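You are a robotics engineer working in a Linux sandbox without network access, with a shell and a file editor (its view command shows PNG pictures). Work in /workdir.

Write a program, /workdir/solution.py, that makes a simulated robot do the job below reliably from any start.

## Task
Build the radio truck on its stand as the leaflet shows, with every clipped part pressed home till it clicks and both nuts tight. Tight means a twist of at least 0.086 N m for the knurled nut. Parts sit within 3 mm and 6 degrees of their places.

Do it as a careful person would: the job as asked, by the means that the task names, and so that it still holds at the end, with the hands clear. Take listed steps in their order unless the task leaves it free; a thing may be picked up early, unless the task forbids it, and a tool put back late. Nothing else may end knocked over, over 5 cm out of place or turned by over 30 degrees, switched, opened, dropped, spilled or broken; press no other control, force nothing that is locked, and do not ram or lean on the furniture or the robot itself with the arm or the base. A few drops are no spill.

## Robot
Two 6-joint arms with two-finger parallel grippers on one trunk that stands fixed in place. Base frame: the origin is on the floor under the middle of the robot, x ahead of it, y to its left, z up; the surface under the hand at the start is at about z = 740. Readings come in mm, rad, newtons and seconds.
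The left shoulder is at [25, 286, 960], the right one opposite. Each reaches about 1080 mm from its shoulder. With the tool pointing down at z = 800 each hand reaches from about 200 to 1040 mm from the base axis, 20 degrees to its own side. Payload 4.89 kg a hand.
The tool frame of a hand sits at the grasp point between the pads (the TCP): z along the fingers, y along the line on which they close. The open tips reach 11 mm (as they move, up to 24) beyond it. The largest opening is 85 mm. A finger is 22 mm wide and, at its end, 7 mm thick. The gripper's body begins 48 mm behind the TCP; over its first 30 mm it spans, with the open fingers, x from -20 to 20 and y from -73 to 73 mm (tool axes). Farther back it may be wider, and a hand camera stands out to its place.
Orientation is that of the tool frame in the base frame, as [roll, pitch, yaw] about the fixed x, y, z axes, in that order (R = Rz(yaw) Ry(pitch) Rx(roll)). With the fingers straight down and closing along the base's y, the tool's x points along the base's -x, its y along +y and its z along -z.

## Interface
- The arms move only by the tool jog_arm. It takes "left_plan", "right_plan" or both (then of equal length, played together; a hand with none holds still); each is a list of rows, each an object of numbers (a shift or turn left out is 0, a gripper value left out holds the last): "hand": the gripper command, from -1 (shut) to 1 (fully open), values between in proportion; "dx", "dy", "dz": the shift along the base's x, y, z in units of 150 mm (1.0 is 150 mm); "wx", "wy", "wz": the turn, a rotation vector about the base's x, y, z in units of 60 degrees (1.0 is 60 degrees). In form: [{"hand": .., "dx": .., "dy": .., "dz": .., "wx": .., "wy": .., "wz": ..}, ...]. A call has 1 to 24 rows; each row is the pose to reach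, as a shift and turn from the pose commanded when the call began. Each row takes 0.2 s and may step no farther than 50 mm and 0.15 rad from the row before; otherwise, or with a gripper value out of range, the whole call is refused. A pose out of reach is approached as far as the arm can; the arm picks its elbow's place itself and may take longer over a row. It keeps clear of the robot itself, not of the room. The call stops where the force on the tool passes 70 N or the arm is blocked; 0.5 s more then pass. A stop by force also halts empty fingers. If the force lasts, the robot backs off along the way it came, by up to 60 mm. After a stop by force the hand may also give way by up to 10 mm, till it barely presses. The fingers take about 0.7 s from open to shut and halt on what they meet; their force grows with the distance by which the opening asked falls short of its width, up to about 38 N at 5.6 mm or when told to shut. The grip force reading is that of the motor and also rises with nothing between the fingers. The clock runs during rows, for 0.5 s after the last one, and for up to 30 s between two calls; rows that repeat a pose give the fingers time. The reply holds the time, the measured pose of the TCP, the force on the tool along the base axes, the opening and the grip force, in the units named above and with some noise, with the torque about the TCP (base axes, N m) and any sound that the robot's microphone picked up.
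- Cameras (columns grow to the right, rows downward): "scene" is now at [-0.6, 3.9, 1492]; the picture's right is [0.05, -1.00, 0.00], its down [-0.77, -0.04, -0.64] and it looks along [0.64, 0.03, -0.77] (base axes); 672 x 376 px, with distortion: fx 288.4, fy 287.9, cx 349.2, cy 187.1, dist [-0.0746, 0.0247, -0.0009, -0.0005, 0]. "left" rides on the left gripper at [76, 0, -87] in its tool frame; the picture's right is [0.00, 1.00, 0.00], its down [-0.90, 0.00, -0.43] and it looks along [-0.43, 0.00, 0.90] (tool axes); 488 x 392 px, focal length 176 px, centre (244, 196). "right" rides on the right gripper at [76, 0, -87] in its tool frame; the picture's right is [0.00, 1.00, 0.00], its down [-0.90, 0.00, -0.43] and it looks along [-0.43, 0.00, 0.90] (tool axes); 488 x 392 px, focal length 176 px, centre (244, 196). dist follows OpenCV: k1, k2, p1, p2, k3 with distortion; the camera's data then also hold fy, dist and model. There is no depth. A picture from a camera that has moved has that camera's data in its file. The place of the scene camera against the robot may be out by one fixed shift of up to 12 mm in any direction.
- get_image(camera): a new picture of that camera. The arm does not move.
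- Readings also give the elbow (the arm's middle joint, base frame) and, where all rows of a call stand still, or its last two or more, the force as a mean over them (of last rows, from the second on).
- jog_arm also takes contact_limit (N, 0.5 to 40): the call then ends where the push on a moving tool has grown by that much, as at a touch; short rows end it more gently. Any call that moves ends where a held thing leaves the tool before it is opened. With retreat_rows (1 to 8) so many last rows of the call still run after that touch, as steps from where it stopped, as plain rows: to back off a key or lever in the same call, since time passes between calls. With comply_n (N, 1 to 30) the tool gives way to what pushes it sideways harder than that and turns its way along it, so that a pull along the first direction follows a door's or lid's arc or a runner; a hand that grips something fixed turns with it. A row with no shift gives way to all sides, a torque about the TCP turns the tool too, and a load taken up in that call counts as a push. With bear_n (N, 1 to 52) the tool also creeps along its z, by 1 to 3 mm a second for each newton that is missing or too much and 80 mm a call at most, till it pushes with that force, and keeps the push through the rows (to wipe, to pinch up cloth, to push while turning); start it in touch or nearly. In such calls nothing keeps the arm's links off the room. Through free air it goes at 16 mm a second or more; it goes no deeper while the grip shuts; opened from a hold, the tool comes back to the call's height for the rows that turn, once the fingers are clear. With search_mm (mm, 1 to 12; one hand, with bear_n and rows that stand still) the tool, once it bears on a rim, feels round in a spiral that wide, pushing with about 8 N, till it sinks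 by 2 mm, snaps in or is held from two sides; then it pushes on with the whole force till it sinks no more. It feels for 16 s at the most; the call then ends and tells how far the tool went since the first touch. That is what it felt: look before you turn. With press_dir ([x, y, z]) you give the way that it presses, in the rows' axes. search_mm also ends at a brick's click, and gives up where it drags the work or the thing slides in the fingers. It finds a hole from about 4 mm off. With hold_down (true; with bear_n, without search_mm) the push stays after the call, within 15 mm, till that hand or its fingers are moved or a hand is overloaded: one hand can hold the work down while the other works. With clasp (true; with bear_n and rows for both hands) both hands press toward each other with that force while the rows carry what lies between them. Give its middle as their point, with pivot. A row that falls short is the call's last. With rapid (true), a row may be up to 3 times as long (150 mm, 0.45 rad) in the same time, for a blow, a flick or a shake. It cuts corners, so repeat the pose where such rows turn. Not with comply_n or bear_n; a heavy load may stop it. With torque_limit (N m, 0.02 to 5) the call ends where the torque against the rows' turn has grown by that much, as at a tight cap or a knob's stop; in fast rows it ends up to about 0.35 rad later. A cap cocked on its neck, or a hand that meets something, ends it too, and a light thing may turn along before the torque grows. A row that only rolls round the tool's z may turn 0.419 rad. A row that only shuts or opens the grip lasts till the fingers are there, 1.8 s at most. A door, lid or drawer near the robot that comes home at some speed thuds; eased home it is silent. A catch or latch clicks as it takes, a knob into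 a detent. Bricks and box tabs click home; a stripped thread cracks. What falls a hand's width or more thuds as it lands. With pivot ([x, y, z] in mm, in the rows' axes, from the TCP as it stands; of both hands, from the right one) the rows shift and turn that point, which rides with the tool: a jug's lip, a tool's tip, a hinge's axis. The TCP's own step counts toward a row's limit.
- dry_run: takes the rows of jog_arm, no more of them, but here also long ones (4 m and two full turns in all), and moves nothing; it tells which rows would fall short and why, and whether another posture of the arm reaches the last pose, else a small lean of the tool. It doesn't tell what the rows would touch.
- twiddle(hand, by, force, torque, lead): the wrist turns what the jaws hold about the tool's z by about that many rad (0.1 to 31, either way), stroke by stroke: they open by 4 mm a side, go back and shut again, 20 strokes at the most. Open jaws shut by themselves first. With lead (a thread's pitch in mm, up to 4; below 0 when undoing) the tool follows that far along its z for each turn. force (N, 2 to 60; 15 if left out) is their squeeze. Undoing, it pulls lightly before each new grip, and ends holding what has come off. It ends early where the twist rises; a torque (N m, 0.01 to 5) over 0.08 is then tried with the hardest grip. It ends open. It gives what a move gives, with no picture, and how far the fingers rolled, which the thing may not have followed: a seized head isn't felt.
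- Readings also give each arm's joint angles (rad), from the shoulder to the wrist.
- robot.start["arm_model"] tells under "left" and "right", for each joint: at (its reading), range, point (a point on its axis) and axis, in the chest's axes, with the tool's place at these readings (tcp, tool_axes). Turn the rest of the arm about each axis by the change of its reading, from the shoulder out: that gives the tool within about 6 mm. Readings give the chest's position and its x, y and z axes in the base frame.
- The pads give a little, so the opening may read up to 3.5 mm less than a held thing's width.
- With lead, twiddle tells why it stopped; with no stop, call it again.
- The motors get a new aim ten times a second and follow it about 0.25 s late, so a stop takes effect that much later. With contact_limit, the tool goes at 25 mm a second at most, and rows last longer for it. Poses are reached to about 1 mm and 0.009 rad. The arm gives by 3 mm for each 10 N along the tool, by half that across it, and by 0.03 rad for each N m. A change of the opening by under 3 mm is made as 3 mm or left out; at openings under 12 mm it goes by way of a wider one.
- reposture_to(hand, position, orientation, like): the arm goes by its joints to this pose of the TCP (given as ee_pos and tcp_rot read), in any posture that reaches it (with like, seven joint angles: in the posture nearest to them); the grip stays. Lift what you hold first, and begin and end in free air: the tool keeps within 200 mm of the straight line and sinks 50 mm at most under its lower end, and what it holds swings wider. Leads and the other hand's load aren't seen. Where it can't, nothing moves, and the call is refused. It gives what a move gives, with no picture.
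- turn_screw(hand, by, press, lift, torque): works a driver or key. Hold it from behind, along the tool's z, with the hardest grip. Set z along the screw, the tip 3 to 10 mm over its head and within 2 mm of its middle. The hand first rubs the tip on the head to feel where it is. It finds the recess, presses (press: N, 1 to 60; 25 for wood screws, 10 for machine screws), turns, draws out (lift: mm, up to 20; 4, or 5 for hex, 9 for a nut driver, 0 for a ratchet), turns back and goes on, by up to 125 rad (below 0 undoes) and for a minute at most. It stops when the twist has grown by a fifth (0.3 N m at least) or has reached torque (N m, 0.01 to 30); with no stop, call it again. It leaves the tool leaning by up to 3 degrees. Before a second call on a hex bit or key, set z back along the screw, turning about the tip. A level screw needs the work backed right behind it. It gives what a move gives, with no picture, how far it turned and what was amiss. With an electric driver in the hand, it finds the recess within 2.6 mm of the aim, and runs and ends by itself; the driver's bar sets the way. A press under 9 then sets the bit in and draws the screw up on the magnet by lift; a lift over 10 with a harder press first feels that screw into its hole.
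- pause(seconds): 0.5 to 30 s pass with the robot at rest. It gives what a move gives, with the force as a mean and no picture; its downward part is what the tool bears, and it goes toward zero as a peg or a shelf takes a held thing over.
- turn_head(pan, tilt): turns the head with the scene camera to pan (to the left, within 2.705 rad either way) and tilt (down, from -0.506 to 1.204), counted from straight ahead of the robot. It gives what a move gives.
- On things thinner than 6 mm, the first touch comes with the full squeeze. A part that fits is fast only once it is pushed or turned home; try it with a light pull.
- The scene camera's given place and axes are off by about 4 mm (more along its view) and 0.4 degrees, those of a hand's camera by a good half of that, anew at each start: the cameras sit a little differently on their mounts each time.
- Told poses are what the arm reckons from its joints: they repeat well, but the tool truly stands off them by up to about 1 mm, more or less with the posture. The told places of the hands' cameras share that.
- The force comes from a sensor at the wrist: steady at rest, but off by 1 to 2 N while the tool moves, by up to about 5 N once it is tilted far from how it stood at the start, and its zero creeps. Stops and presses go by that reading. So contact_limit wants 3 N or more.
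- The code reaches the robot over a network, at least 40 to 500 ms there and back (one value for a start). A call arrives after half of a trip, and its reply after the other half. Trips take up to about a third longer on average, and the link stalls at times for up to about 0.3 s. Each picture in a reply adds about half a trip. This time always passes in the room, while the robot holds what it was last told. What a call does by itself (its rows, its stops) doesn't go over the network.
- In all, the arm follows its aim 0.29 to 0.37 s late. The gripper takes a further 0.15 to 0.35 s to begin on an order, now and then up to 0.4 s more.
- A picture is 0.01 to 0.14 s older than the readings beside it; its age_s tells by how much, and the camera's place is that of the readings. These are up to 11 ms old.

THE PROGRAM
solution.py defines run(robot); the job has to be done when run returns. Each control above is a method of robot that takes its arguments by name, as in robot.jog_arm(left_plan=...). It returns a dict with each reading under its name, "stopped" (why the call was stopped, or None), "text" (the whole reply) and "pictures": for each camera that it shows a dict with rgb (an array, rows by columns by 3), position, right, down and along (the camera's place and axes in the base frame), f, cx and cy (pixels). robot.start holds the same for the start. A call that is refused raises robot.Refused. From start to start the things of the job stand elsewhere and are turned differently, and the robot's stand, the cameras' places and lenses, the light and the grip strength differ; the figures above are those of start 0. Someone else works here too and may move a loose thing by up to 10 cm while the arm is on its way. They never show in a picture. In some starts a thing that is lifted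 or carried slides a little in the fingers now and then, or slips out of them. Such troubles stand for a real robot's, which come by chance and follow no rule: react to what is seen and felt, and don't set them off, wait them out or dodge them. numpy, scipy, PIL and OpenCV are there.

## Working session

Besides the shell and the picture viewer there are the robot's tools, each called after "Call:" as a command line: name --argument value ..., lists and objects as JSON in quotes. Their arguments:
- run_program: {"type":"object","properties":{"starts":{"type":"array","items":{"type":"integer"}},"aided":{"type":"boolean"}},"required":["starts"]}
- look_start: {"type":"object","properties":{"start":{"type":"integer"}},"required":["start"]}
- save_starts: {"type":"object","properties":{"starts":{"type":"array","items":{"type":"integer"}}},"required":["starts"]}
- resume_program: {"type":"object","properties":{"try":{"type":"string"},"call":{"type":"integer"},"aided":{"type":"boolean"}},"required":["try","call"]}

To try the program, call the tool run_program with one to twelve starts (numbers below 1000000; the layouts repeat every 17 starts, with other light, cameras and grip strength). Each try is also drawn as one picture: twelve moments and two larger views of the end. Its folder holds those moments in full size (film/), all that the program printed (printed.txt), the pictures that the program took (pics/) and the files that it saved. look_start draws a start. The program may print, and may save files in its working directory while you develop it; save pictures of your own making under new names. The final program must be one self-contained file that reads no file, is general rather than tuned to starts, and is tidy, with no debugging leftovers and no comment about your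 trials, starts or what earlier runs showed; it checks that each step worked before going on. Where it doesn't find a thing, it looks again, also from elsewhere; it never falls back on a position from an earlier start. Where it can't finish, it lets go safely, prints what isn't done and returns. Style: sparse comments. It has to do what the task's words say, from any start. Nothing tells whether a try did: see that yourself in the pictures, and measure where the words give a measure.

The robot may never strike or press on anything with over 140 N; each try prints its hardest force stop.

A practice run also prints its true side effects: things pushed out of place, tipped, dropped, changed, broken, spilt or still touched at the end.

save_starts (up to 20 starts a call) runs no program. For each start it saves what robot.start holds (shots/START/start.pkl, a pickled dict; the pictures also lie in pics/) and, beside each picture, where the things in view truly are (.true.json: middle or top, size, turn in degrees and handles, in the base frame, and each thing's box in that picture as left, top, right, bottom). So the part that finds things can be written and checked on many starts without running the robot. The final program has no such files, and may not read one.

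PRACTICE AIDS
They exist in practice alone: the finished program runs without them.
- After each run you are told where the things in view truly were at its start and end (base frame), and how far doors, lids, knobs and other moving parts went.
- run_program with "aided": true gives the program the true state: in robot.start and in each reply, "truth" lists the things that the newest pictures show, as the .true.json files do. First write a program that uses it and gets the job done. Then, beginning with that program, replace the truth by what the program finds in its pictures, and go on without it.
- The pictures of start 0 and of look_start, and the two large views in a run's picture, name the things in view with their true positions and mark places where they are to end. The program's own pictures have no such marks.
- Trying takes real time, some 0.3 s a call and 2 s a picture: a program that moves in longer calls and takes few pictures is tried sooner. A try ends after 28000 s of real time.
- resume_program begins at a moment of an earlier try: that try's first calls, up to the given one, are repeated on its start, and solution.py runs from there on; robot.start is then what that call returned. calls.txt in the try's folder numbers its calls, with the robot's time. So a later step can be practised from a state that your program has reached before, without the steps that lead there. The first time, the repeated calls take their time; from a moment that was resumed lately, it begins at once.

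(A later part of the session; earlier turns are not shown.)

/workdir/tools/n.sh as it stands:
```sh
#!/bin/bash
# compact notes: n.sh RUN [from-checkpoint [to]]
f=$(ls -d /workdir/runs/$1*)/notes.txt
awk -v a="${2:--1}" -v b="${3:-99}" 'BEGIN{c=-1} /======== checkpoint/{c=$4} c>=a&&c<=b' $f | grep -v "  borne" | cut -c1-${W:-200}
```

```bash
cd /workdir; cat src/c_vision.py; cat dev/rec.py dev/full.py dev/res.py; cat tools/lib.py
```

```text
# ---------------------------------------------------------------- pictures

# Mean, spread and correlations of log red/green, log green/blue and log brightness, counted from those of the wood.
PALETTE = {
    WOOD: ((0.01, -0.01, -0.05), (0.04, 0.05, 0.25), (0.38, -0.14, -0.18)),
    BLACK: ((-0.12, -0.3, -0.71), (0.05, 0.09, 0.36), (0.73, -0.4, -0.41)),
    GREY: ((-0.15, -0.34, 0.02), (0.05, 0.08, 0.41), (0.75, 0, 0)),
    WHITE: ((-0.13, -0.27, 0.37), (0.04, 0.09, 0.32), (0.71, -0.38, -0.39)),
    RED: ((0.75, -0.14, -0.39), (0.22, 0.15, 0.45), (0.45, -0.62, -0.72)),
    ORANGE: ((0.4, 0.4, -0.22), (0.08, 0.16, 0.39), (0.76, -0.65, -0.62)),
    YELLOW: ((0.07, 0.7, -0.21), (0.06, 0.36, 0.38), (0.46, -0.57, -0.12)),
    GREEN: ((-0.6, 0.18, -0.5), (0.18, 0.13, 0.4), (0, -0.31, -0.71)),
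    BLUE: ((-0.56, -0.71, -0.16), (0.16, 0.16, 0.33), (0.77, 0, -0.09)),
    PURPLE: ((0.15, -0.9, -0.14), (0.08, 0.2, 0.33), (-0.59, -0.31, -0.28)),
}
FULL = 100
CAMERA = shift(76, 0, -87) @ turn(EZ, 90) @ turn(EX, -25.5)


def sample(image, pixels):
    flat = pixels.astype(np.float32).reshape(-1, 2)
    padded = np.resize(flat, (-(-len(flat) // 1024), 1024, 2))
    values = cv2.remap(image, padded, None, cv2.INTER_LINEAR)
    return values.reshape((-1,) + image.shape[2:])[:len(flat)].reshape(pixels.shape[:-1] + image.shape[2:])


class View:
    """A picture of a hand's camera. The mount is that camera's error of place, shared by all its views."""

    def __init__(self, picture, mount, tool, opening):
        axes = Rotation.from_matrix(np.stack([picture['right'], picture['down'], picture['along']], 1)).as_matrix()
        self.told = pose(tool[:3, 3], axes @ CAMERA[:3, :3].T) @ CAMERA
        self.mount, self.tool = mount, tool
        self.focal, self.centre = picture['f'], np.array([picture['cx'], picture['cy']]) - 0.5
        self.rgb = np.asarray(picture['rgb'])
        covered = np.zeros(self.rgb.shape[:2], np.uint8)
        for points, _ in gripper(round(opening)).pieces[:-3]:
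            shape = cv2.convexHull((self.project(apply(tool, points)).clip(-999, 999) * 16).astype(np.int32))
            cv2.fillConvexPoly(covered, shape, 1, shift=4)
        covered[[0, -1]] = covered[:, [0, -1]] = 1
        self.free = 1 - cv2.dilate(covered, np.ones((3, 3), np.uint8))

    @property
    def camera(self):
        return self.told @ nudged(np.eye(4), self.mount)

    def tones(self):
        return cv2.GaussianBlur(np.sqrt(self.rgb.astype(np.float32) + 6), (0, 0), 0.6)

    def pixels(self, local):
        return self.centre + self.focal * local[..., :2] / np.maximum(local[..., 2:], 1e-3)

    def project(self, points):
        return self.pixels(apply(inverse(self.camera), points))

    def cells(self, pixels):
        height, width = self.free.shape
        return (pixels[..., 1] + 0.5).clip(0, height - 1).astype(int) * width + (pixels[..., 0] + 0.5).clip(0, width - 1).astype(int)

    def sees(self, points):
        return self.free.ravel()[self.cells(self.project(points))] > 0

    def evidence(self):
        """For each colour and pixel: from -FULL (surely another colour) to FULL (surely this one); 0 where hidden."""
        shades = self.shades()
        odds = np.zeros((len(PALETTE), shades.shape[1]), np.float32)
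        for colour, (mean, spread, (a, b, c)) in PALETTE.items():
            root = np.linalg.inv(np.linalg.cholesky(np.outer(spread, spread) * [[1, a, b], [a, 1, c], [b, c, 1]])).astype(np.float32)
            squares = ((root @ (shades - np.float32(mean)[:, None])) ** 2).sum(0)
            odds[colour] = (1 + squares / 8) ** -5.5 * np.prod(root.diagonal())
        rest = odds[WOOD] + 0.01 * odds[1:].sum(0) + 0.1
        evidence = (odds - rest) / (odds + rest)
        evidence[BLACK] = 2 * odds[BLACK] / (odds[BLACK] + rest + 0.1 * odds[WHITE]) - 1
        return (np.vstack([evidence, evidence[GREY].clip(-0.3), 0 * rest, 0 * rest]) * self.free.ravel() * FULL).astype(np.int8)

    def shades(self):
        """The colour's tints against the wood of the whole picture, its brightness against the wood close by."""
        logs = np.log(cv2.GaussianBlur(self.rgb.astype(np.float32), (0, 0), 0.7) + 8).transpose(2, 0, 1)
        shades = np.stack([logs[0] - logs[1], logs[1] - logs[2], logs.mean(0)])
        wooden = (abs(shades[0] - 0.15) < 0.2) & (abs(shades[1] - 0.4) < 0.25) & (shades[2] > 3.6) & (self.free > 0)
        shades -= np.float32(np.median(shades[:, wooden], axis=1) if wooden.sum() > 500 else (0.14, 0.35, 4.8))[:, None, None]
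        wooden = ((abs(shades[0]) < 0.1) & (abs(shades[1]) < 0.13) & (self.free > 0)).astype(np.float32)
        sums = cv2.resize(np.dstack([wooden * shades[2], wooden]), None, fx=1 / 8, fy=1 / 8, interpolation=cv2.INTER_AREA)
        sums = cv2.GaussianBlur(sums, (0, 0), 1.2) + 0.05 * cv2.GaussianBlur(sums, (0, 0), 5)
        shades[2] -= cv2.resize(sums[..., 0] / (sums[..., 1] + 1e-3), self.free.shape[::-1])
        return shades.reshape(3, -1)

    def draw(self, solid, place, margin=0):
        """The pixels round a solid, and the colour and the face that it shows in each of them (-1: none)."""
        relative = inverse(place) @ self.camera
        corners = self.project(apply(place, solid.corners))
        low = np.floor(corners.min(0) - margin).clip(0, self.free.shape[::-1]).astype(int)
        high = np.ceil(corners.max(0) + margin + 1).clip(0, self.free.shape[::-1]).astype(int)
        pixels = np.stack(np.meshgrid(np.arange(low[0], high[0]), np.arange(low[1], high[1])), -1)
        rays = np.c_[(pixels.reshape(-1, 2) - self.centre) / self.focal, np.ones(pixels.size // 2)]
        faces = solid.cast(relative[:3, 3], rays @ relative[:3, :3].T)[1].reshape(pixels.shape[:2])
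        return self.cells(pixels), np.where(faces < 0, -1, solid.colours[faces]), faces

    def explain(self, solid, place):
        """Takes a known thing out of the colour evidence."""
        cells, colours, _ = self.draw(solid, place, 2)
        if cells.size:
            matched = (colours >= 0) & (self.evidence[colours, cells] > -FULL / 2)
            self.evidence[:, cells[cv2.dilate(matched.astype(np.uint8), np.ones((3, 3), np.uint8)) > 0]] = 0


def nearest_views(views, point, count):
    seeing = [view for view in views if view.sees(point + 12 * np.array([EX, -EX, EY, -EY])).all()]
    return sorted(seeing, key=lambda view: np.linalg.norm(view.camera[:3, 3] - point))[:count]


# ---------------------------------------------------------------- finding a pose by its colours

def likeness(solid, axes, places, views, count):
    """For many poses at once: the area (mm2) that has the right colour less the area that has not."""
    points, normals, colours = (values[:count] for values in solid.skin[:3])
    total = np.zeros(len(axes))
    for view in views:
        camera = view.camera
        turned = (camera[:3, :3].T @ axes).astype(np.float32)
        moved = ((places - camera[:3, 3]) @ camera[:3, :3]).astype(np.float32)
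        local = points @ turned.transpose(0, 2, 1) + moved[:, None]
        facing = -np.einsum('hij,hi->hj', turned, moved) @ normals.T - (normals * points).sum(1)
        matches = view.evidence[colours, view.cells(view.pixels(local))]
        total += (facing.clip(0) * matches).sum(1) / np.linalg.norm(moved, axis=1)
    return total * solid.skin[3] / (len(points) * FULL * len(views))


def settle(solid, axes, places, floor):
    """Lowers or raises the poses till they rest on the floor."""
    points = solid.skin[0][:120] @ axes.transpose(0, 2, 1) + places[:, None]
    return places + np.outer((floor(points) - points[..., 2]).max(1), EZ)


def climb(solid, axes, places, views, spread, floor=None, rounds=10):
    """Improves each pose by random steps that shrink; the spread gives their first size (mm, rad)."""
    tries = 48
    for size in np.geomspace(1, 0.2, rounds):
        steps = RANDOM.normal(size=(len(axes), tries, 6)) * spread * size
        steps[:, 0] = 0
        turned = rotation(steps[..., 3:].reshape(-1, 3)) @ axes.repeat(tries, 0)
        moved = (places + axes @ solid.middle).repeat(tries, 0) + steps[..., :3].reshape(-1, 3) - turned @ solid.middle
        scores = likeness(solid, turned, settle(solid, turned, moved, floor) if floor else moved, views, 160).reshape(-1, tries)
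        step = np.take_along_axis(steps, np.argsort(-scores, 1)[:, :5, None], 1).mean(1)
        middles, axes = places + axes @ solid.middle + step[:, :3], rotation(step[:, 3:]) @ axes
        places = middles - axes @ solid.middle
        places = settle(solid, axes, places, floor) if floor else places
    return axes, places, likeness(solid, axes, places, views, 500)


def search(solid, colour, ups, point, views, floor, tries=500, lean=1.0):
    """The best pose for each side that may lie upward, of a solid that covers this point; best first."""
    flat = np.array([swing(up, EZ) for up in ups]).repeat(tries, 0)
    axes = rotation(RANDOM.normal(size=(len(flat), 3)) * (0.12, 0.12, 0) * lean) @ rotation(np.outer(RANDOM.uniform(0, 2 * np.pi, len(flat)), EZ)) @ flat
    anchors = RANDOM.choice(solid.skin[0][solid.skin[2] == colour], len(flat))
    anchors += RANDOM.uniform(size=(len(flat), 1)) ** 2 * (solid.middle - anchors)
    places = settle(solid, axes, point - np.einsum('hij,hj->hi', axes, anchors), floor)
    scores = likeness(solid, axes, places, views, 60).reshape(len(ups), tries)
    seeds = (np.argsort(-scores, 1)[:, :2] + tries * np.arange(len(ups))[:, None]).ravel()
    stride, twist = 1 + solid.radius / 20, min(0.25, 0.05 + 4 / solid.radius)
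    axes, places, scores = climb(solid, axes[seeds], places[seeds], views, (stride, stride, 0, twist * lean, twist * lean, twist), floor)
    return [(scores[i], pose(places[i], axes[i])) for i in np.argsort(-scores)]


def blobs(colour, grid, views, size, count, allowed=True):
    """The points of a grid (3 mm) where the views agree most on a patch of this colour and size."""
    total, weight = np.zeros(grid.shape[:2], np.float32), np.full(grid.shape[:2], 0.2, np.float32)
    for view in views:
        local = apply(inverse(view.camera), grid).astype(np.float32)
        cells = view.cells(view.pixels(local))
        nearness = view.free.ravel()[cells] * (9e4 / (local ** 2).sum(-1)).clip(0, 2) ** 2
        total, weight = total + nearness * view.evidence[colour, cells] / FULL, weight + nearness
    agreed = (total / weight + 0.5).clip(0)
    agreed = (cv2.GaussianBlur(agreed, (0, 0), size / 9) - 0.8 * cv2.GaussianBlur(agreed, (0, 0), size / 3)) * allowed
    width = 2 * int(size / 3) + 1
    peaks = np.argwhere((agreed == cv2.dilate(agreed, np.ones((width, width), np.uint8))) & (agreed > 0.08))
    return [grid[i, j] for i, j in sorted(peaks, key=lambda peak: -agreed[tuple(peak)])[:count]]


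def agreement(solid, place, views):
    """The shares of a solid's picture that match in colour, and of its rim that wrongly have its main colour."""
    inside, outside = [], []
    for view in views:
        cells, colours, _ = view.draw(solid, place, 4)
        if (colours >= 0).any():
            shown = (view.free.ravel()[cells] > 0)
            away = cv2.distanceTransform((colours < 0).astype(np.uint8), cv2.DIST_L2, 3)
            inside.append(view.evidence[colours, cells][shown & (colours >= 0) & (colours < ANY)])
            outside.append(view.evidence[np.bincount(colours[colours >= 0]).argmax(), cells][shown & (away > 1.5) & (away < 4)])
    inside, outside = np.concatenate(inside + [[0]]), np.concatenate(outside + [[0]])
    return float(inside.mean() / FULL), float(outside.clip(0).mean() / FULL)


def holes_seen(solid, place, views, dark):
    """From -1 to 1: whether the holes and slots that should show are so much darker than the face round them."""
    total = 0.0
    for view in views:
        cells, colours, faces = view.draw(solid, place)
        holes = (colours == HOLE) & (view.free.ravel()[cells] > 0)
        if holes.any():
            level = solid.planes[faces, :3] @ solid.planes[np.bincount(faces[holes]).argmax(), :3] > 0.9
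            around = (cv2.dilate(holes.astype(np.uint8), np.ones((5, 5), np.uint8)) > 0) & (colours >= 0) & level & ~holes
            shades = np.log(view.tones.reshape(-1, 3)[cells]).mean(2) * 2
            contrast = shades[around].mean() - shades[holes].mean() if around.any() else dark
            total += min(holes.sum() / 10, 1) * np.clip(contrast / dark - 1, -1, 1)
    return total / len(views)


# ---------------------------------------------------------------- refining a pose by its edges

Edges = collections.namedtuple('Edges', 'points local slope offset weight length strength')
Fit = collections.namedtuple('Fit', 'place support length')


def find_edges(solid, place, view, reach, screens=()):
    """Looks across each edge of the solid, within reach pixels, for the edge in the picture."""
    relative = inverse(view.camera) @ place
    points, across, length, _ = solid.outline(inverse(relative)[:3, 3], 0.3)
    local = apply(relative, points)
    pixels = view.pixels(local)
    normal = (view.pixels(apply(relative, points + across * 0.1)) - pixels) / 0.1
    length, normal = np.minimum(length * np.linalg.norm(normal, axis=1) / 3, 1), unit(normal)
    shown = local[:, 2] > 20
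    for side in (-reach, 0, reach) if solid is not PADS else ():
        shown &= view.free.ravel()[view.cells(pixels + side * normal)] > 0
    for screen, screen_place in screens:
        eye = apply(inverse(screen_place), view.camera[:3, 3])
        shown[shown] = screen.cast(eye, apply(inverse(screen_place) @ place, points[shown]) - eye)[0] > 0.99
    if shown.sum() < 3:
        return None
    points, local, pixels, normal, length = (values[shown] for values in (points, local, pixels, normal, length))
    steps = np.arange(-reach - 1, reach + 1.01, 0.5)
    lines = pixels[:, None] + normal[:, None] * steps[:, None]
    profile = sum(sample(view.tones, lines + normal[:, None, ::-1] * (side, -side)) for side in (-0.8, 0, 0.8)) / 3
    contrast, steps = np.linalg.norm(profile[:, 2:] - profile[:, :-2], axis=2), steps[1:-1]
    peaks = (contrast[:, 1:-1] >= contrast[:, 2:]) & (contrast[:, 1:-1] > contrast[:, :-2])
    rows, common, width = np.arange(len(points)), np.zeros(len(points)), min(reach, 3)
    if reach > width:
        # From far off, the edges first vote on a shift that they have in common.
        shifts = np.array([(u, v) for u in steps for v in steps if np.hypot(u, v) <= reach - 1])
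        votes = length @ np.sqrt(contrast)[rows[:, None], np.rint(2 * (normal @ shifts.T - steps[0])).astype(int)]
        common, width = normal @ shifts[votes.argmax()], 2
    best = (peaks * contrast[:, 1:-1] * np.exp(-((steps[1:-1] - common[:, None]) / width) ** 2)).argmax(1)
    before, peak, after = (contrast[rows, best + k] for k in range(3))
    strength = peaks[rows, best] * np.minimum(peak / 1.2, 1) ** 2
    offset = (steps[best + 1] + 0.25 * (before - after) / np.minimum(before - 2 * peak + after, -1e-6)) * peaks[rows, best]
    slope = np.c_[normal, -(normal * local[:, :2]).sum(1) / local[:, 2]] * view.focal / local[:, 2:]
    return Edges(points, local, slope, offset, strength * length / (1 + (3 * (offset - common) / width) ** 2), length, strength)


def refine(solid, place, views, spread=(20, 20, 20, 0.5, 0.5, 0.5), reaches=(4, 3, 3, 2, 2, 1.5), screens=(), calibrate=False,
           expected=None, frame=np.eye(3)):
    """The pose that lays the solid's edges on those in the views, and the share of them that then coincide, and their length.

    The spread tells how far (mm, rad; along the frame's axes) it may lie from the expected pose. To calibrate
    is to fit the mount of the views' camera as well, helped by the open fingers.
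    """
    expected = place if expected is None else expected
    axes = np.kron(np.eye(2), frame)
    prior = np.zeros((12, 12))
    prior[:6, :6] = axes @ np.diag(np.array(spread, float) ** -2) @ axes.T
    prior[6:, 6:] = np.diag(np.repeat((3, 0.008) if calibrate else (1e-6, 1e-6), 3) ** -2)
    for reach in reaches:
        matrix, vector = prior.copy(), -prior @ np.r_[difference(place, expected), views[0].mount * calibrate]
        found = [(view, edges) for view in views if (edges := find_edges(solid, place, view, reach, screens))]
        for view, edges in found:
            slope = edges.slope @ view.camera[:3, :3].T
            rows = np.c_[slope, np.cross(edges.points @ place[:3, :3].T, slope), -edges.slope, -np.cross(edges.local, edges.slope)]
            normal, pull = (rows.T * edges.weight) @ rows, (rows.T * edges.weight) @ edges.offset
            # Each view may itself be out of place by a fraction of a millimetre.
            give = normal[:, :3] @ np.linalg.inv(normal[:3, :3] + np.eye(3) / 0.25 ** 2)
            matrix, vector = matrix + normal - give @ normal[:3], vector + pull - give @ pull[:3]
        for view in views if calibrate else ():
            edges = find_edges(PADS, view.told @ inverse(CAMERA), view, reach)
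            rows = -np.c_[edges.slope, np.cross(edges.local, edges.slope)]
            matrix[6:, 6:] += (rows.T * edges.weight) @ rows / len(views)
            vector[6:] += (rows.T * edges.weight) @ edges.offset / len(views)
        step = np.linalg.solve(matrix, vector)
        place = nudged(place, step[:6])
        views[0].mount += step[6:] * calibrate
    length = sum(edges.length.sum() for _, edges in found) + 1e-6
    return Fit(place, sum(edges.length * np.sqrt(edges.strength) @ np.exp(-edges.offset ** 2) for _, edges in found) / length, length)

import warnings; warnings.simplefilter('ignore', UserWarning)
import pickle, time, traceback, os, json, copy
np.set_printoptions(precision=1, suppress=True, linewidth=170)
LOG = []
NOTES = open('notes.txt', 'w')
def fmt(T): return f"{T[:3,3].round(1)} {Rotation.from_matrix(T[:3,:3]).as_euler('xyz',True).round(1)}"
def note(*a): print(f'[{COUNT[0]}]', *[' '.join(str(x).split()).replace('[ ', '[') for x in a], file=NOTES, flush=True)
COUNT = [0]
class Proxy:
    def __init__(self, robot): self.r = robot; self.start = robot.start; self.Refused = robot.Refused
    def __getattr__(self, name):
        f = getattr(self.r, name)
        def call(**kw):
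            reply = f(**kw); COUNT[0] += 1; self.last = reply
            extra = {k: v for k, v in kw.items() if not k.endswith('_plan') and k not in ('camera', 'press_dir', 'hand')}
            lines = [l for l in reply['text'].split('\n') if l and not l.startswith(('left', 'right', 'time', 'chest', 'head', 'stopped', 'truth', 'hardest press', 'stops so far'))]
            if name == 'get_image': lines = [l for l in lines if 'heard' in l]
            why = (reply['stopped'] or '').replace('the force on the tool changed by as much as was asked','').split('; the comm')[0][:200]
            if why.startswith('stopped in row') and why.endswith('hand): '): why = ''
            if why or lines: note('   >', name, extra, why, '|', ' '.join(lines)[:300])
            return reply
        return call
_plain_look = Arm.look
def _look(self):
    view = _plain_look(self); reply = self.robot.last
    view.index = len(LOG)
    pic = dict(reply['pictures'][self.name]); pic['rgb'] = cv2.imencode('.png', np.asarray(pic['rgb']))[1]
    LOG.append(dict(hand=self.name, pic=pic, tool=self.tool, opening=self.opening, truth=reply.get('truth'), joints=self.joints, call=COUNT[0], state=state(K[0]) if K[0].scene else None))
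    return view
Arm.look = _look
K = [None]
def _t(t): return (t.kind, t.place.copy(), t.examined, t.turns)
def _u(t): x = Thing(t[0], t[1]); x.examined = t[2]; x.turns = t[3] if len(t) > 3 else x.turns; return x
def state(k):
    sc = k.scene
    return dict(call=COUNT[0], truck=sc.truck, room=sc.room, board=sc.board, fallen=set(sc.fallen), table=sc.table, walls=sc.walls.pieces, loose=[_t(t) for t in sc.loose], fitted=[_t(t) for t in sc.fitted.values()], steps=[STEPS.index(s) for s in sc.fitted], mistaken=[_t(t) for t in sc.mistaken],
                arms=[{f: copy.copy(getattr(a, f)) for f in ('mount', 'aim', 'tool', 'joints', 'opening')} for a in k.arms], loads=[a.load and (_t(a.load.thing), a.load.held, a.load.width) for a in k.arms])
def unstate(k, st):
    sc = k.scene = Scene(st['truck']); sc.room, sc.table, sc.walls = st['room'], st['table'], Solid(st['walls'], 40)
    sc.board, sc.fallen = st.get('board', st['room']), st.get('fallen', set())
    sc.loose, sc.fitted, sc.mistaken = ([_u(t) for t in st[key]] for key in ('loose', 'fitted', 'mistaken'))
    sc.fitted = dict(zip([STEPS[i] for i in st.get('steps', range(19))], sc.fitted)); k.surveys = 1
    for a, f, l in zip(k.arms, st['arms'], st['loads']): a.__dict__.update(f); a.load = l and Load(_u(l[0]), l[1], l[2])
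def dump(k):
    pickle.dump(dict(log=LOG, mount={a.name: a.mount for a in k.arms}, start={key: v for key, v in k.arms[0].robot.start.items() if key != 'pictures'}), open('log.pkl', 'wb'))
def checkpoint(k, name):
    st = dict(state(k), start={key: v for key, v in k.arms[0].robot.start.items() if key != 'pictures'})
    pickle.dump(st, open(f'cp_{name}.pkl', 'wb')); note('======== checkpoint', name, STEPS[name].kind if name in range(len(STEPS)) else '', f'cpu {time.process_time():.0f}')
def restore(robot, path):
    st = pickle.load(open(path.split(':')[0], 'rb'))
    if ':' in path: st = dict(st['log'][int(path.split(':')[1])]['state'], start=st['start'])
    COUNT[0] = st['call']
    robot.start = st['start']; k = K[0] = Builder(robot); unstate(k, st)
    return k
def go(k):
    try: k.build()
    except Exception: note('!! END', traceback.format_exc()[-900:])
    try: k.withdraw()
    except Exception: note('!! END', traceback.format_exc()[-900:])
    finally: print('undone', [s.kind for s in k.undone()]); note('DONE', [s.kind for s in k.undone()], f'cpu {time.process_time():.0f}'); dump(k)
def run(robot):
    K[0] = Builder(Proxy(robot)); go(K[0])
def run(robot):
    k = restore(Proxy(robot), open('/tmp/resume.txt').read().split()[0])
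    exec(open('/tmp/resume.txt').read().split('\n', 1)[1])
    go(k)
import sys,pickle,glob,time,os; sys.path.insert(0,'/workdir/tools')
from m import *
for f in sorted(glob.glob('/workdir/src/[a-y]*.py')): exec(compile(open(f).read(),f,'exec'))
def note(*a): pass
np.set_printoptions(precision=2,suppress=True,linewidth=170)
def P6(p,yaw=0,pitch=0,roll=0): return pose(p,Rotation.from_euler('xyz',[roll,pitch,yaw],True).as_matrix())
def fmt(T): return f"{T[:3,3].round(1)} {Rotation.from_matrix(T[:3,:3]).as_euler('xyz',True).round(1)}"
def bright(im): return np.clip(255*(im/255*240/max(30,np.percentile(im,99)))**.7,0,255).astype(np.uint8)
def show(S,T,v,size=None,px=300,centre=None,dots=True,extra=()):
    size=size or S.radius*2.4; c=apply(T,S.middle if centre is None else np.array(centre,float)); o=v.camera[:3,3]; d=c-o; r=np.linalg.norm(d); d/=r
    ex=unit(np.cross(d,EZ)); ey=np.cross(d,ex)
    uu,vv=np.meshgrid(np.arange(px),np.arange(px))
    m=v.project(c+(ex*(uu[...,None]-px/2)+ey*(vv[...,None]-px/2))*size/px).astype(np.float32)
    im=bright(cv2.remap(v.rgb[...,::-1],m,None,cv2.INTER_CUBIC))
    for (s,t),col in zip(([(S,T)] if dots else [])+list(extra),[(255,255,0)]+[(255,0,255)]*30):
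        P=apply(t,s.outline(apply(inverse(t),o),.2)[0])-o
        q=np.c_[P@ex,P@ey]/(P@d)[:,None]*r*px/size+px/2
        for a in q[(abs(q)<5000).all(1)]: cv2.circle(im,(int(a[0]*16),int(a[1]*16)),16,col,-1,cv2.LINE_AA,4)
    return im
def overlay(v,items,sc=2):
    im=up(bright(v.rgb[...,::-1]),sc)
    for s,t in items:
        P=apply(t,s.outline(apply(inverse(t),v.camera[:3,3]),.2)[0]); P=P[apply(inverse(v.camera),P)[:,2]>20]; q=(v.project(P)+.5)*sc-.5
        for a in q[(abs(q)<5000).all(1)]: cv2.circle(im,(int(a[0]*16),int(a[1]*16)),10,(255,255,0),-1,cv2.LINE_AA,4)
    return im
def tool_of(s,h): return pose(s[h+'_ee_pos'],Rotation.from_euler('xyz',s[h+'_tcp_rot']).as_matrix())
def save(name,ims,cols): cv2.imwrite(f'/workdir/v/{name}.png',mont(ims,cols))
def load(path):
    d=pickle.load(open(path if path.endswith('.pkl') else path+'/log.pkl','rb')); return d
def views_of(d,idx,mounts):
    out=[]
    for i in idx:
        e=d['log'][i]; v=View(e['pic'],mounts[e['hand']],e['tool'],e['opening']); v.index=i; out.append(v)
    return out
def ortho(views,T,xr,yr,z,sc=6,grid=10):
    X,Y=np.meshgrid(np.arange(xr[0],xr[1],1/sc),np.arange(yr[1],yr[0],-1/sc)); P=apply(T,np.stack([X,Y,np.full_like(X,z)],-1))
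    tot=0;w=1e-6
    for v in views:
        q=v.project(P).astype(np.float32); im=cv2.remap(v.rgb[...,::-1].astype(np.float32),q,None,cv2.INTER_CUBIC); f=cv2.remap(v.free,q,None,cv2.INTER_NEAREST)[...,None]*(100/np.linalg.norm(P-v.camera[:3,3],axis=-1,keepdims=True))**3
        tot=tot+np.log(im.clip(0)+10)*f; w=w+f
    im=tot/w; im=im-cv2.GaussianBlur(im,(0,0),15*sc).mean(2,keepdims=True); im=np.clip(140+170*im,0,255).astype(np.uint8)
    for x in range(-(-xr[0]//grid)*grid,xr[1],grid):
        cv2.putText(im,str(x),(int((x-xr[0])*sc)-8,10),0,.35,(0,0,255),1)
        for y in range(-(-yr[0]//grid)*grid,yr[1],grid): cv2.circle(im,(int((x-xr[0])*sc),int((yr[1]-y)*sc)),1,(0,0,255),-1)
    for y in range(-(-yr[0]//grid)*grid,yr[1],grid): cv2.putText(im,str(y),(0,int((yr[1]-y)*sc)+3),0,.35,(0,0,255),1)
    return im
exec(open('/workdir/dev/rec.py').read().replace("NOTES = open('notes.txt', 'w')","").split("class Proxy")[0].replace("def note","def _note"))
exec('def _t'+open('/workdir/dev/rec.py').read().split('def _t')[1])
from mock import Mock
@functools.cache
def run_log(run): return load(glob.glob(f'/workdir/runs/{run}')[0])
def at_view(run,i):
    """Builder in the state at picture i, and that view"""
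    d=run_log(run); e=d['log'][i]; r=Mock(0); r.start=d['start']; k=Builder(r); unstate(k,e['state']); return k,view_at(run,i)
def view_at(run,i):
    d=run_log(run); e=d['log'][i]; pic=dict(e['pic']); pic['rgb']=cv2.imdecode(pic['rgb'],1)
    v=View(pic,d['mount'][e['hand']].copy(),e['tool'],e['opening']); v.index=i; v.hand=e['hand']; v.truth=e['truth']; return v
```

```bash
cd /workdir; for s in 107 112 113 115 116 117; do echo "== $s"; grep -c . runs/035_start$s/notes.txt; grep -E "!!|SURVEY|SEARCHED|SLID|fast" runs/035_start$s/notes.txt | cut -c1-150; tail -1 runs/035_start$s/calls.txt | cut -c1-100; done
```

```text
== 107
287
[60] SURVEY 2 27 [('aerial', [255, 17, 36]), ('body', [355, 143, 4]), ('geared axle', [-173, -168, -4]), ('plain axle', [-444, 110, -4]), ('spoiler', 
[423] SEARCHED [0.8 -1.1 -0.3] [-0.3 0.5 0.9]
[627] SEARCHED [1.3 0.1 2.3] [-0.6 0.4 1.8]
633 1627.5 s jog_arm
== 112
300
[68] SURVEY 2 31 [('aerial', [255, 17, 36]), ('body', [264, 172, 4]), ('geared axle', [-225, 93, 2]), ('plain axle', [-316, -166, -10]), ('spoiler', [
[76] !! TROUBLE the motor has been moved
[146] SURVEY 39 68 [('aerial', [255, 17, 36]), ('body', [263, 172, 5]), ('geared axle', [-225, 92, 2]), ('plain axle', [-316, -165, -12]), ('spoiler',
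[526] SEARCHED [0.4 0.4 0.2] [0.1 0.3 2.1]
[550] SEARCHED [-0.4 0.5 0.1] [-0.7 1.1 0.9]
720 1785.6 s jog_arm
== 113
330
[68] SURVEY 2 31 [('aerial', [256, 17, 36]), ('body', [335, 193, 2]), ('geared axle', [-225, 94, 2]), ('plain axle', [-478, -42, -3]), ('spoiler', [30
[410] !! TAKE OFF nut
[422] fast 0.5 [0.5 -1. -3.3]
[437] !! TAKE OFF nut
[450] fast 0.3 [0.5 0.6 -3.4]
[465] !! TAKE OFF nut
[533] SURVEY 124 153 [('aerial', [256, 17, 36]), ('body', [336, 191, 2]), ('spoiler', [306, 19, -2]), ('bumper', [353, -149, -31]), ('bumper', [95, -1
[547] fast 0.8 [1.1 -0.2 -2.7]
[615] SEARCHED [0.5 -0.2 1.2] [0. 0.5 1.6]
780 1987.6 s jog_arm
== 115
320
[60] SURVEY 2 27 [('aerial', [255, 17, 36]), ('body', [336, 190, 2]), ('geared axle', [-224, 92, 2]), ('plain axle', [-310, 93, 2]), ('spoiler', [319,
[72] !! TROUBLE the motor has slipped in the fingers
[132] SURVEY 32 59 [('aerial', [255, 17, 36]), ('body', [336, 189, 2]), ('geared axle', [-225, 93, 3]), ('plain axle', [-309, 92, 4]), ('spoiler', [31
[203] !! TROUBLE the fingers did not close on the stopper
[264] SURVEY 83 108 [('aerial', [255, 17, 36]), ('body', [338, 190, 2]), ('geared axle', [-225, 93, 2]), ('plain axle', [-310, 92, 3]), ('spoiler', [3
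[713] held 210 aerial [0. -0.1 4.2 -0.3 10.7 -0.1] s0.75 l62 [0.6 0.1] SLID 0.15
[724] !! TAKE OFF aerial
[784] SURVEY 214 239 [('spoiler', [318, -158, -10]), ('lamp bar', [238, 99, -20]), ('aerial', [42, -110, -24])]
[807] SEARCHED [-0.2 0.6 1. ] [0.7 -0.2 3.9]
863 2210.4 s jog_arm
== 116
296
[68] SURVEY 2 31 [('aerial', [256, 17, 36]), ('body', [305, 111, 5]), ('geared axle', [-226, 93, 4]), ('plain axle', [-354, 139, 3]), ('spoiler', [418
[235] SEARCHED [-1.9 -0.5 0.7] [1.3 0.1 1.1]
[469] SEARCHED [0.3 -0.4 -0.5] [-0.1 -0.1 1.4]
[495] SEARCHED [-1.4 1.4 0.2] [0.4 -0.4 2.1]
656 1731.5 s jog_arm
== 117
299
[68] SURVEY 2 31 [('aerial', [256, 17, 36]), ('body', [305, 111, 4]), ('geared axle', [-225, 93, 3]), ('plain axle', [-258, -67, 3]), ('spoiler', [94,
[146] held 53 spoiler [-0.1 -0. 0.9 -0.2 0.7 -0.2] s0.77 l190 [0.3 0. ] SLID 0.12
[475] SEARCHED [0.5 0.6 -0.4] [0.3 -0.8 2.2]
679 1865.2 s jog_arm
```

```bash
cd /workdir; W=230 tools/n.sh 035_start113 9 10 | head -90
```

```text
[346] ======== checkpoint 9 nut cpu 137
[352] examine nut [102, 103, 104] [-184.4 -104.5 -20.3] [-0. -0. -108.4] s0.70 m0.76 moved 0.5
[352] -- mount nut left [0. 0. 23.5] [180. 0. 180.] 15.6 1.9
[354] hover 105 [0.1 0.1 -0. -0. -0. -0. ] s0.65 l30 [0.8 0. ]
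[357] gripped 15.5 15.6 [-0.2 -0. 0.2] [0.7 0.6 -0.2]
[360] held 106 nut [-0.1 0. -0. 0. 0.1 0. ] s0.69 l24 [0.2 0. ] first 0.00
[360] truck [0.2 0.4 0. 0. -0. 0.2] s0.53 l872
[362] touch [-0.2 -0.1 -0.7] [0.9 -0.2 0.2]
[363] borne [-0.2 -0.1 -0.7] [-0.2 0.5 4.3]
[369] > twiddle {'by': 31, 'force': 15, 'torque': 0.125, 'lead': 0.05}  | fingers rolled: 18.326 strokes: 7
[369] twiddled -1.0 18.326 [-47.4 -1.7 49.8] [179.3 -0.2 90.1] 24.5 [1. 0.6 -0.8]
[371] > twiddle {'by': 31, 'force': 15, 'torque': 0.125, 'lead': 0.05}  | fingers rolled: 15.708 strokes: 6
[371] twiddled -1.0 15.708 [-46.6 0.1 49. ] [179.8 0. 90.1] 24.5 [0.8 0.7 -0.8]
[373] > twiddle {'by': 31, 'force': 15, 'torque': 0.125, 'lead': 0.05} the twist at the wrist rose to the torque asked for | fingers rolled: 4.014 strokes: 4
[373] twiddled -1.0 4.014 [-47.4 -0.5 50.7] [-179.5 0.1 -85.2] 24.8 [1. 0.2 -0.2]
[375] > twiddle {'by': 31, 'force': 15, 'torque': 0.125, 'lead': 0.05} the twist at the wrist rose to the torque asked for | fingers rolled: 0.017 strokes: 2
[375] twiddled -1.0 0.017 [-47.3 0.7 50.7] [-179.6 0.1 -89.5] 24.8 [-0.1 0.2 -0.2]
[377] seated nut 107 [-0.6 0. -0.1 0.4 0.5 0. ] s0.61 l31 set()
[377] ======== checkpoint 10 nut cpu 141
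[384] examine nut [108, 109, 110] [18.3 -235.8 -34.4] [0. -0. -66.1] s0.65 m0.67 moved 1.6
[384] -- mount nut right [0. 0. 23.5] [180. 0. 0.] 15.6 1.7
[386] hover 111 [-0.1 -0. -0. 0. -0. -0. ] s0.54 l32 [0.7 0. ]
[389] gripped 15.8 15.6 [-0.1 0. -0.3] [-0.1 0.1 0.5]
[392] held 112 nut [-0.3 0. 0.2 0. 0.8 -0. ] s0.57 l24 [-0.2 0. ] first 0.00
[392] truck [-0.9 0. -0.1 -0. -0. 0.4] s0.51 l1018
[394] touch [0. 0.4 -0.8] [-0.1 0.2 0.8]
[395] borne [0. 0.3 -0.8] [-0.6 -0.5 5.2]
[401] > twiddle {'by': 31, 'force': 15, 'torque': 0.125, 'lead': 0.05}  | fingers rolled: 18.5 strokes: 7
[401] twiddled 3.0 18.5 [30.9 -0.8 53.9] [179.9 0.2 139.2] 24.5 [0.4 -0.3 0. ]
[403] > twiddle {'by': 31, 'force': 15, 'torque': 0.125, 'lead': 0.05}  | fingers rolled: 15.708 strokes: 6
[403] twiddled 3.0 15.708 [30.5 -0.5 54.1] [179.1 0.2 138.8] 24.8 [0.3 0.1 0.1]
[405] > twiddle {'by': 31, 'force': 15, 'torque': 0.125, 'lead': 0.05} the grip shut on nothing | fingers rolled: 0.0 strokes: 0
[405] twiddled 3.0 0.0 [31.7 -0.5 58.2] [-179.6 -0.1 -41.3] 0.0 [-0.1 0. 0.3]
[407] > twiddle {'by': 31, 'force': 15, 'torque': 0.125, 'lead': 0.05} the jaws are shut, and hold nothing | fingers rolled: 0.0 strokes: 0
[407] twiddled 3.0 0.0 [31.6 -0.4 57.7] [-179.6 -0.1 -41.3] 0.0 [-0.1 0. 0.1]
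[409] > twiddle {'by': 31, 'force': 15, 'torque': 0.125, 'lead': 0.05} the jaws are shut, and hold nothing | fingers rolled: 0.0 strokes: 0
[409] twiddled 3.0 0.0 [31.6 -0.4 57.7] [-179.6 -0.1 -41.3] 0.0 [0.1 0.1 0.1]
[410] !! TAKE OFF nut
[416] examine nut [113, 114, 115] [32.9 -0.9 30.5] [17.7 -86.3 -133.9] s0.54 m0.39 moved 3.0
[416] -- lay open nut right [20.3 0. 13.7] [180. 60. 0.] 15.6 7.3
[418] hover 116 [1.3 0.9 -0. 0. 0. 0. ] s0.50 l20 [0.9 0.2]
[421] gripped 15.8 15.6 [-0. 0. -0.2] [0.1 -1. 0.2]
[422] fast 0.5 [0.5 -1. -3.3]
[428] > twiddle {'by': 31, 'force': 15, 'torque': 0.125, 'lead': 0.05} the twist at the wrist rose to the torque asked for | fingers rolled: 3.665 strokes: 4
[428] twiddled 3.0 3.665 [31. -0.1 54. ] [-179.9 -0.1 -45.6] 24.5 [0.4 0. -0.1]
[430] > twiddle {'by': 31, 'force': 15, 'torque': 0.125, 'lead': 0.05} the grip shut on nothing | fingers rolled: 0.0 strokes: 0
[430] twiddled 3.0 0.0 [31.1 -0.9 57.5] [-179.9 -0.1 -45.6] 0.0 [0.3 -0.6 0. ]
[432] > twiddle {'by': 31, 'force': 15, 'torque': 0.125, 'lead': 0.05} the jaws are shut, and hold nothing | fingers rolled: 0.0 strokes: 0
[432] twiddled 3.0 0.0 [30.7 0.6 57.4] [-179.9 -0.1 -45.5] 0.0 [0.5 -0.5 0.2]
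[434] > twiddle {'by': 31, 'force': 15, 'torque': 0.125, 'lead': 0.05} the jaws are shut, and hold nothing | fingers rolled: 0.0 strokes: 0
[434] twiddled 3.0 0.0 [30.7 0.5 57.4] [-179.9 -0.1 -45.5] 0.0 [0.4 -0.1 0.4]
[436] > twiddle {'by': 31, 'force': 15, 'torque': 0.125, 'lead': 0.05} the jaws are shut, and hold nothing | fingers rolled: 0.0 strokes: 0
[436] twiddled 3.0 0.0 [30.7 0.5 57.4] [-179.9 -0.1 -45.5] 0.0 [0.4 0. 0.2]
[437] !! TAKE OFF nut
[443] examine nut [117, 118, 119] [30.8 -1.8 30.6] [-82.1 60.3 -116.3] s0.48 m0.34 moved 3.1
[443] -- lay open nut right [-18.9 0. 12.5] [180. -67.5 0. ] 15.6 6.0
[446] hover 120 [0.7 -0.5 0. -0. 0. 0.1] s0.58 l31 [0. 0.]
[449] gripped 15.8 15.6 [-0.3 -0. -0.3] [2.4 -1.2 0.6]
[450] fast 0.3 [0.5 0.6 -3.4]
[456] > twiddle {'by': 31, 'force': 15, 'torque': 0.125, 'lead': 0.05} the grip shut on nothing | fingers rolled: 0.0 strokes: 0
[456] twiddled 3.0 0.0 [30.7 -0.1 57.2] [-180. 0.1 -60.1] 0.0 [0.4 -0.1 0.7]
[458] > twiddle {'by': 31, 'force': 15, 'torque': 0.125, 'lead': 0.05} the jaws are shut, and hold nothing | fingers rolled: 0.0 strokes: 0
[458] twiddled 3.0 0.0 [31.6 0.1 57.1] [-180. 0.1 -60.1] 0.0 [0.4 -0.1 0.4]
[460] > twiddle {'by': 31, 'force': 15, 'torque': 0.125, 'lead': 0.05} the jaws are shut, and hold nothing | fingers rolled: 0.0 strokes: 0
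[460] twiddled 3.0 0.0 [31. 0.3 57.1] [-180. 0.1 -60.1] 0.0 [0.3 0. 0.7]
[462] > twiddle {'by': 31, 'force': 15, 'torque': 0.125, 'lead': 0.05} the jaws are shut, and hold nothing | fingers rolled: 0.0 strokes: 0
[462] twiddled 3.0 0.0 [31.1 -0.9 57.4] [-180. 0.1 -60.1] 0.0 [0.6 0. 0.5]
[464] > twiddle {'by': 31, 'force': 15, 'torque': 0.125, 'lead': 0.05} the jaws are shut, and hold nothing | fingers rolled: 0.0 strokes: 0
[464] twiddled 3.0 0.0 [30.9 -0.4 57.2] [-180. 0.1 -60.1] 0.0 [0.5 0.3 -0.1]
[465] !! TAKE OFF nut
[471] examine nut [121, 122, 123] [31.9 0.2 28.3] [89.9 -6.7 -107.4] s0.45 m0.21 moved 0.7
[484] followed truck [-0.3 -0. -0.5 -0.1 0. -0.1] 0.56
[533] standing aerial 0.58
[533] SURVEY 124 153 [('aerial', [256, 17, 36]), ('body', [336, 191, 2]), ('spoiler', [306, 19, -2]), ('bumper', [353, -149, -31]), ('bumper', [95, -168, -32]), ('lamp bar', [8, -123, -21]), ('nut', [29, -13, 25]), ('stopper', [14
[540] examine nut [154, 155, 156] [33.4 -0.2 30.8] [21. -20.8 -55.5] s0.49 m0.19 moved 14.9
[540] -- mount nut right [0. 0. 23.5] [180. 0. 180.] 15.6 3.6
[543] hover 157 [-0.3 -0.1 0. 0. -0. -0. ] s0.57 l31 [0.8 0.1]
[546] gripped 15.8 15.6 [-0.4 0. 0.1] [0.3 0.3 0.9]
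[547] fast 0.8 [1.1 -0.2 -2.7]
[553] > twiddle {'by': 31, 'force': 15, 'torque': 0.125, 'lead': 0.05} the twist at the wrist rose to the torque asked for | fingers rolled: 0.209 strokes: 2
[553] twiddled 3.0 0.209 [31.1 0. 54.4] [179.9 0.3 -76.1] 24.5 [0.6 -0.3 0.1]
```

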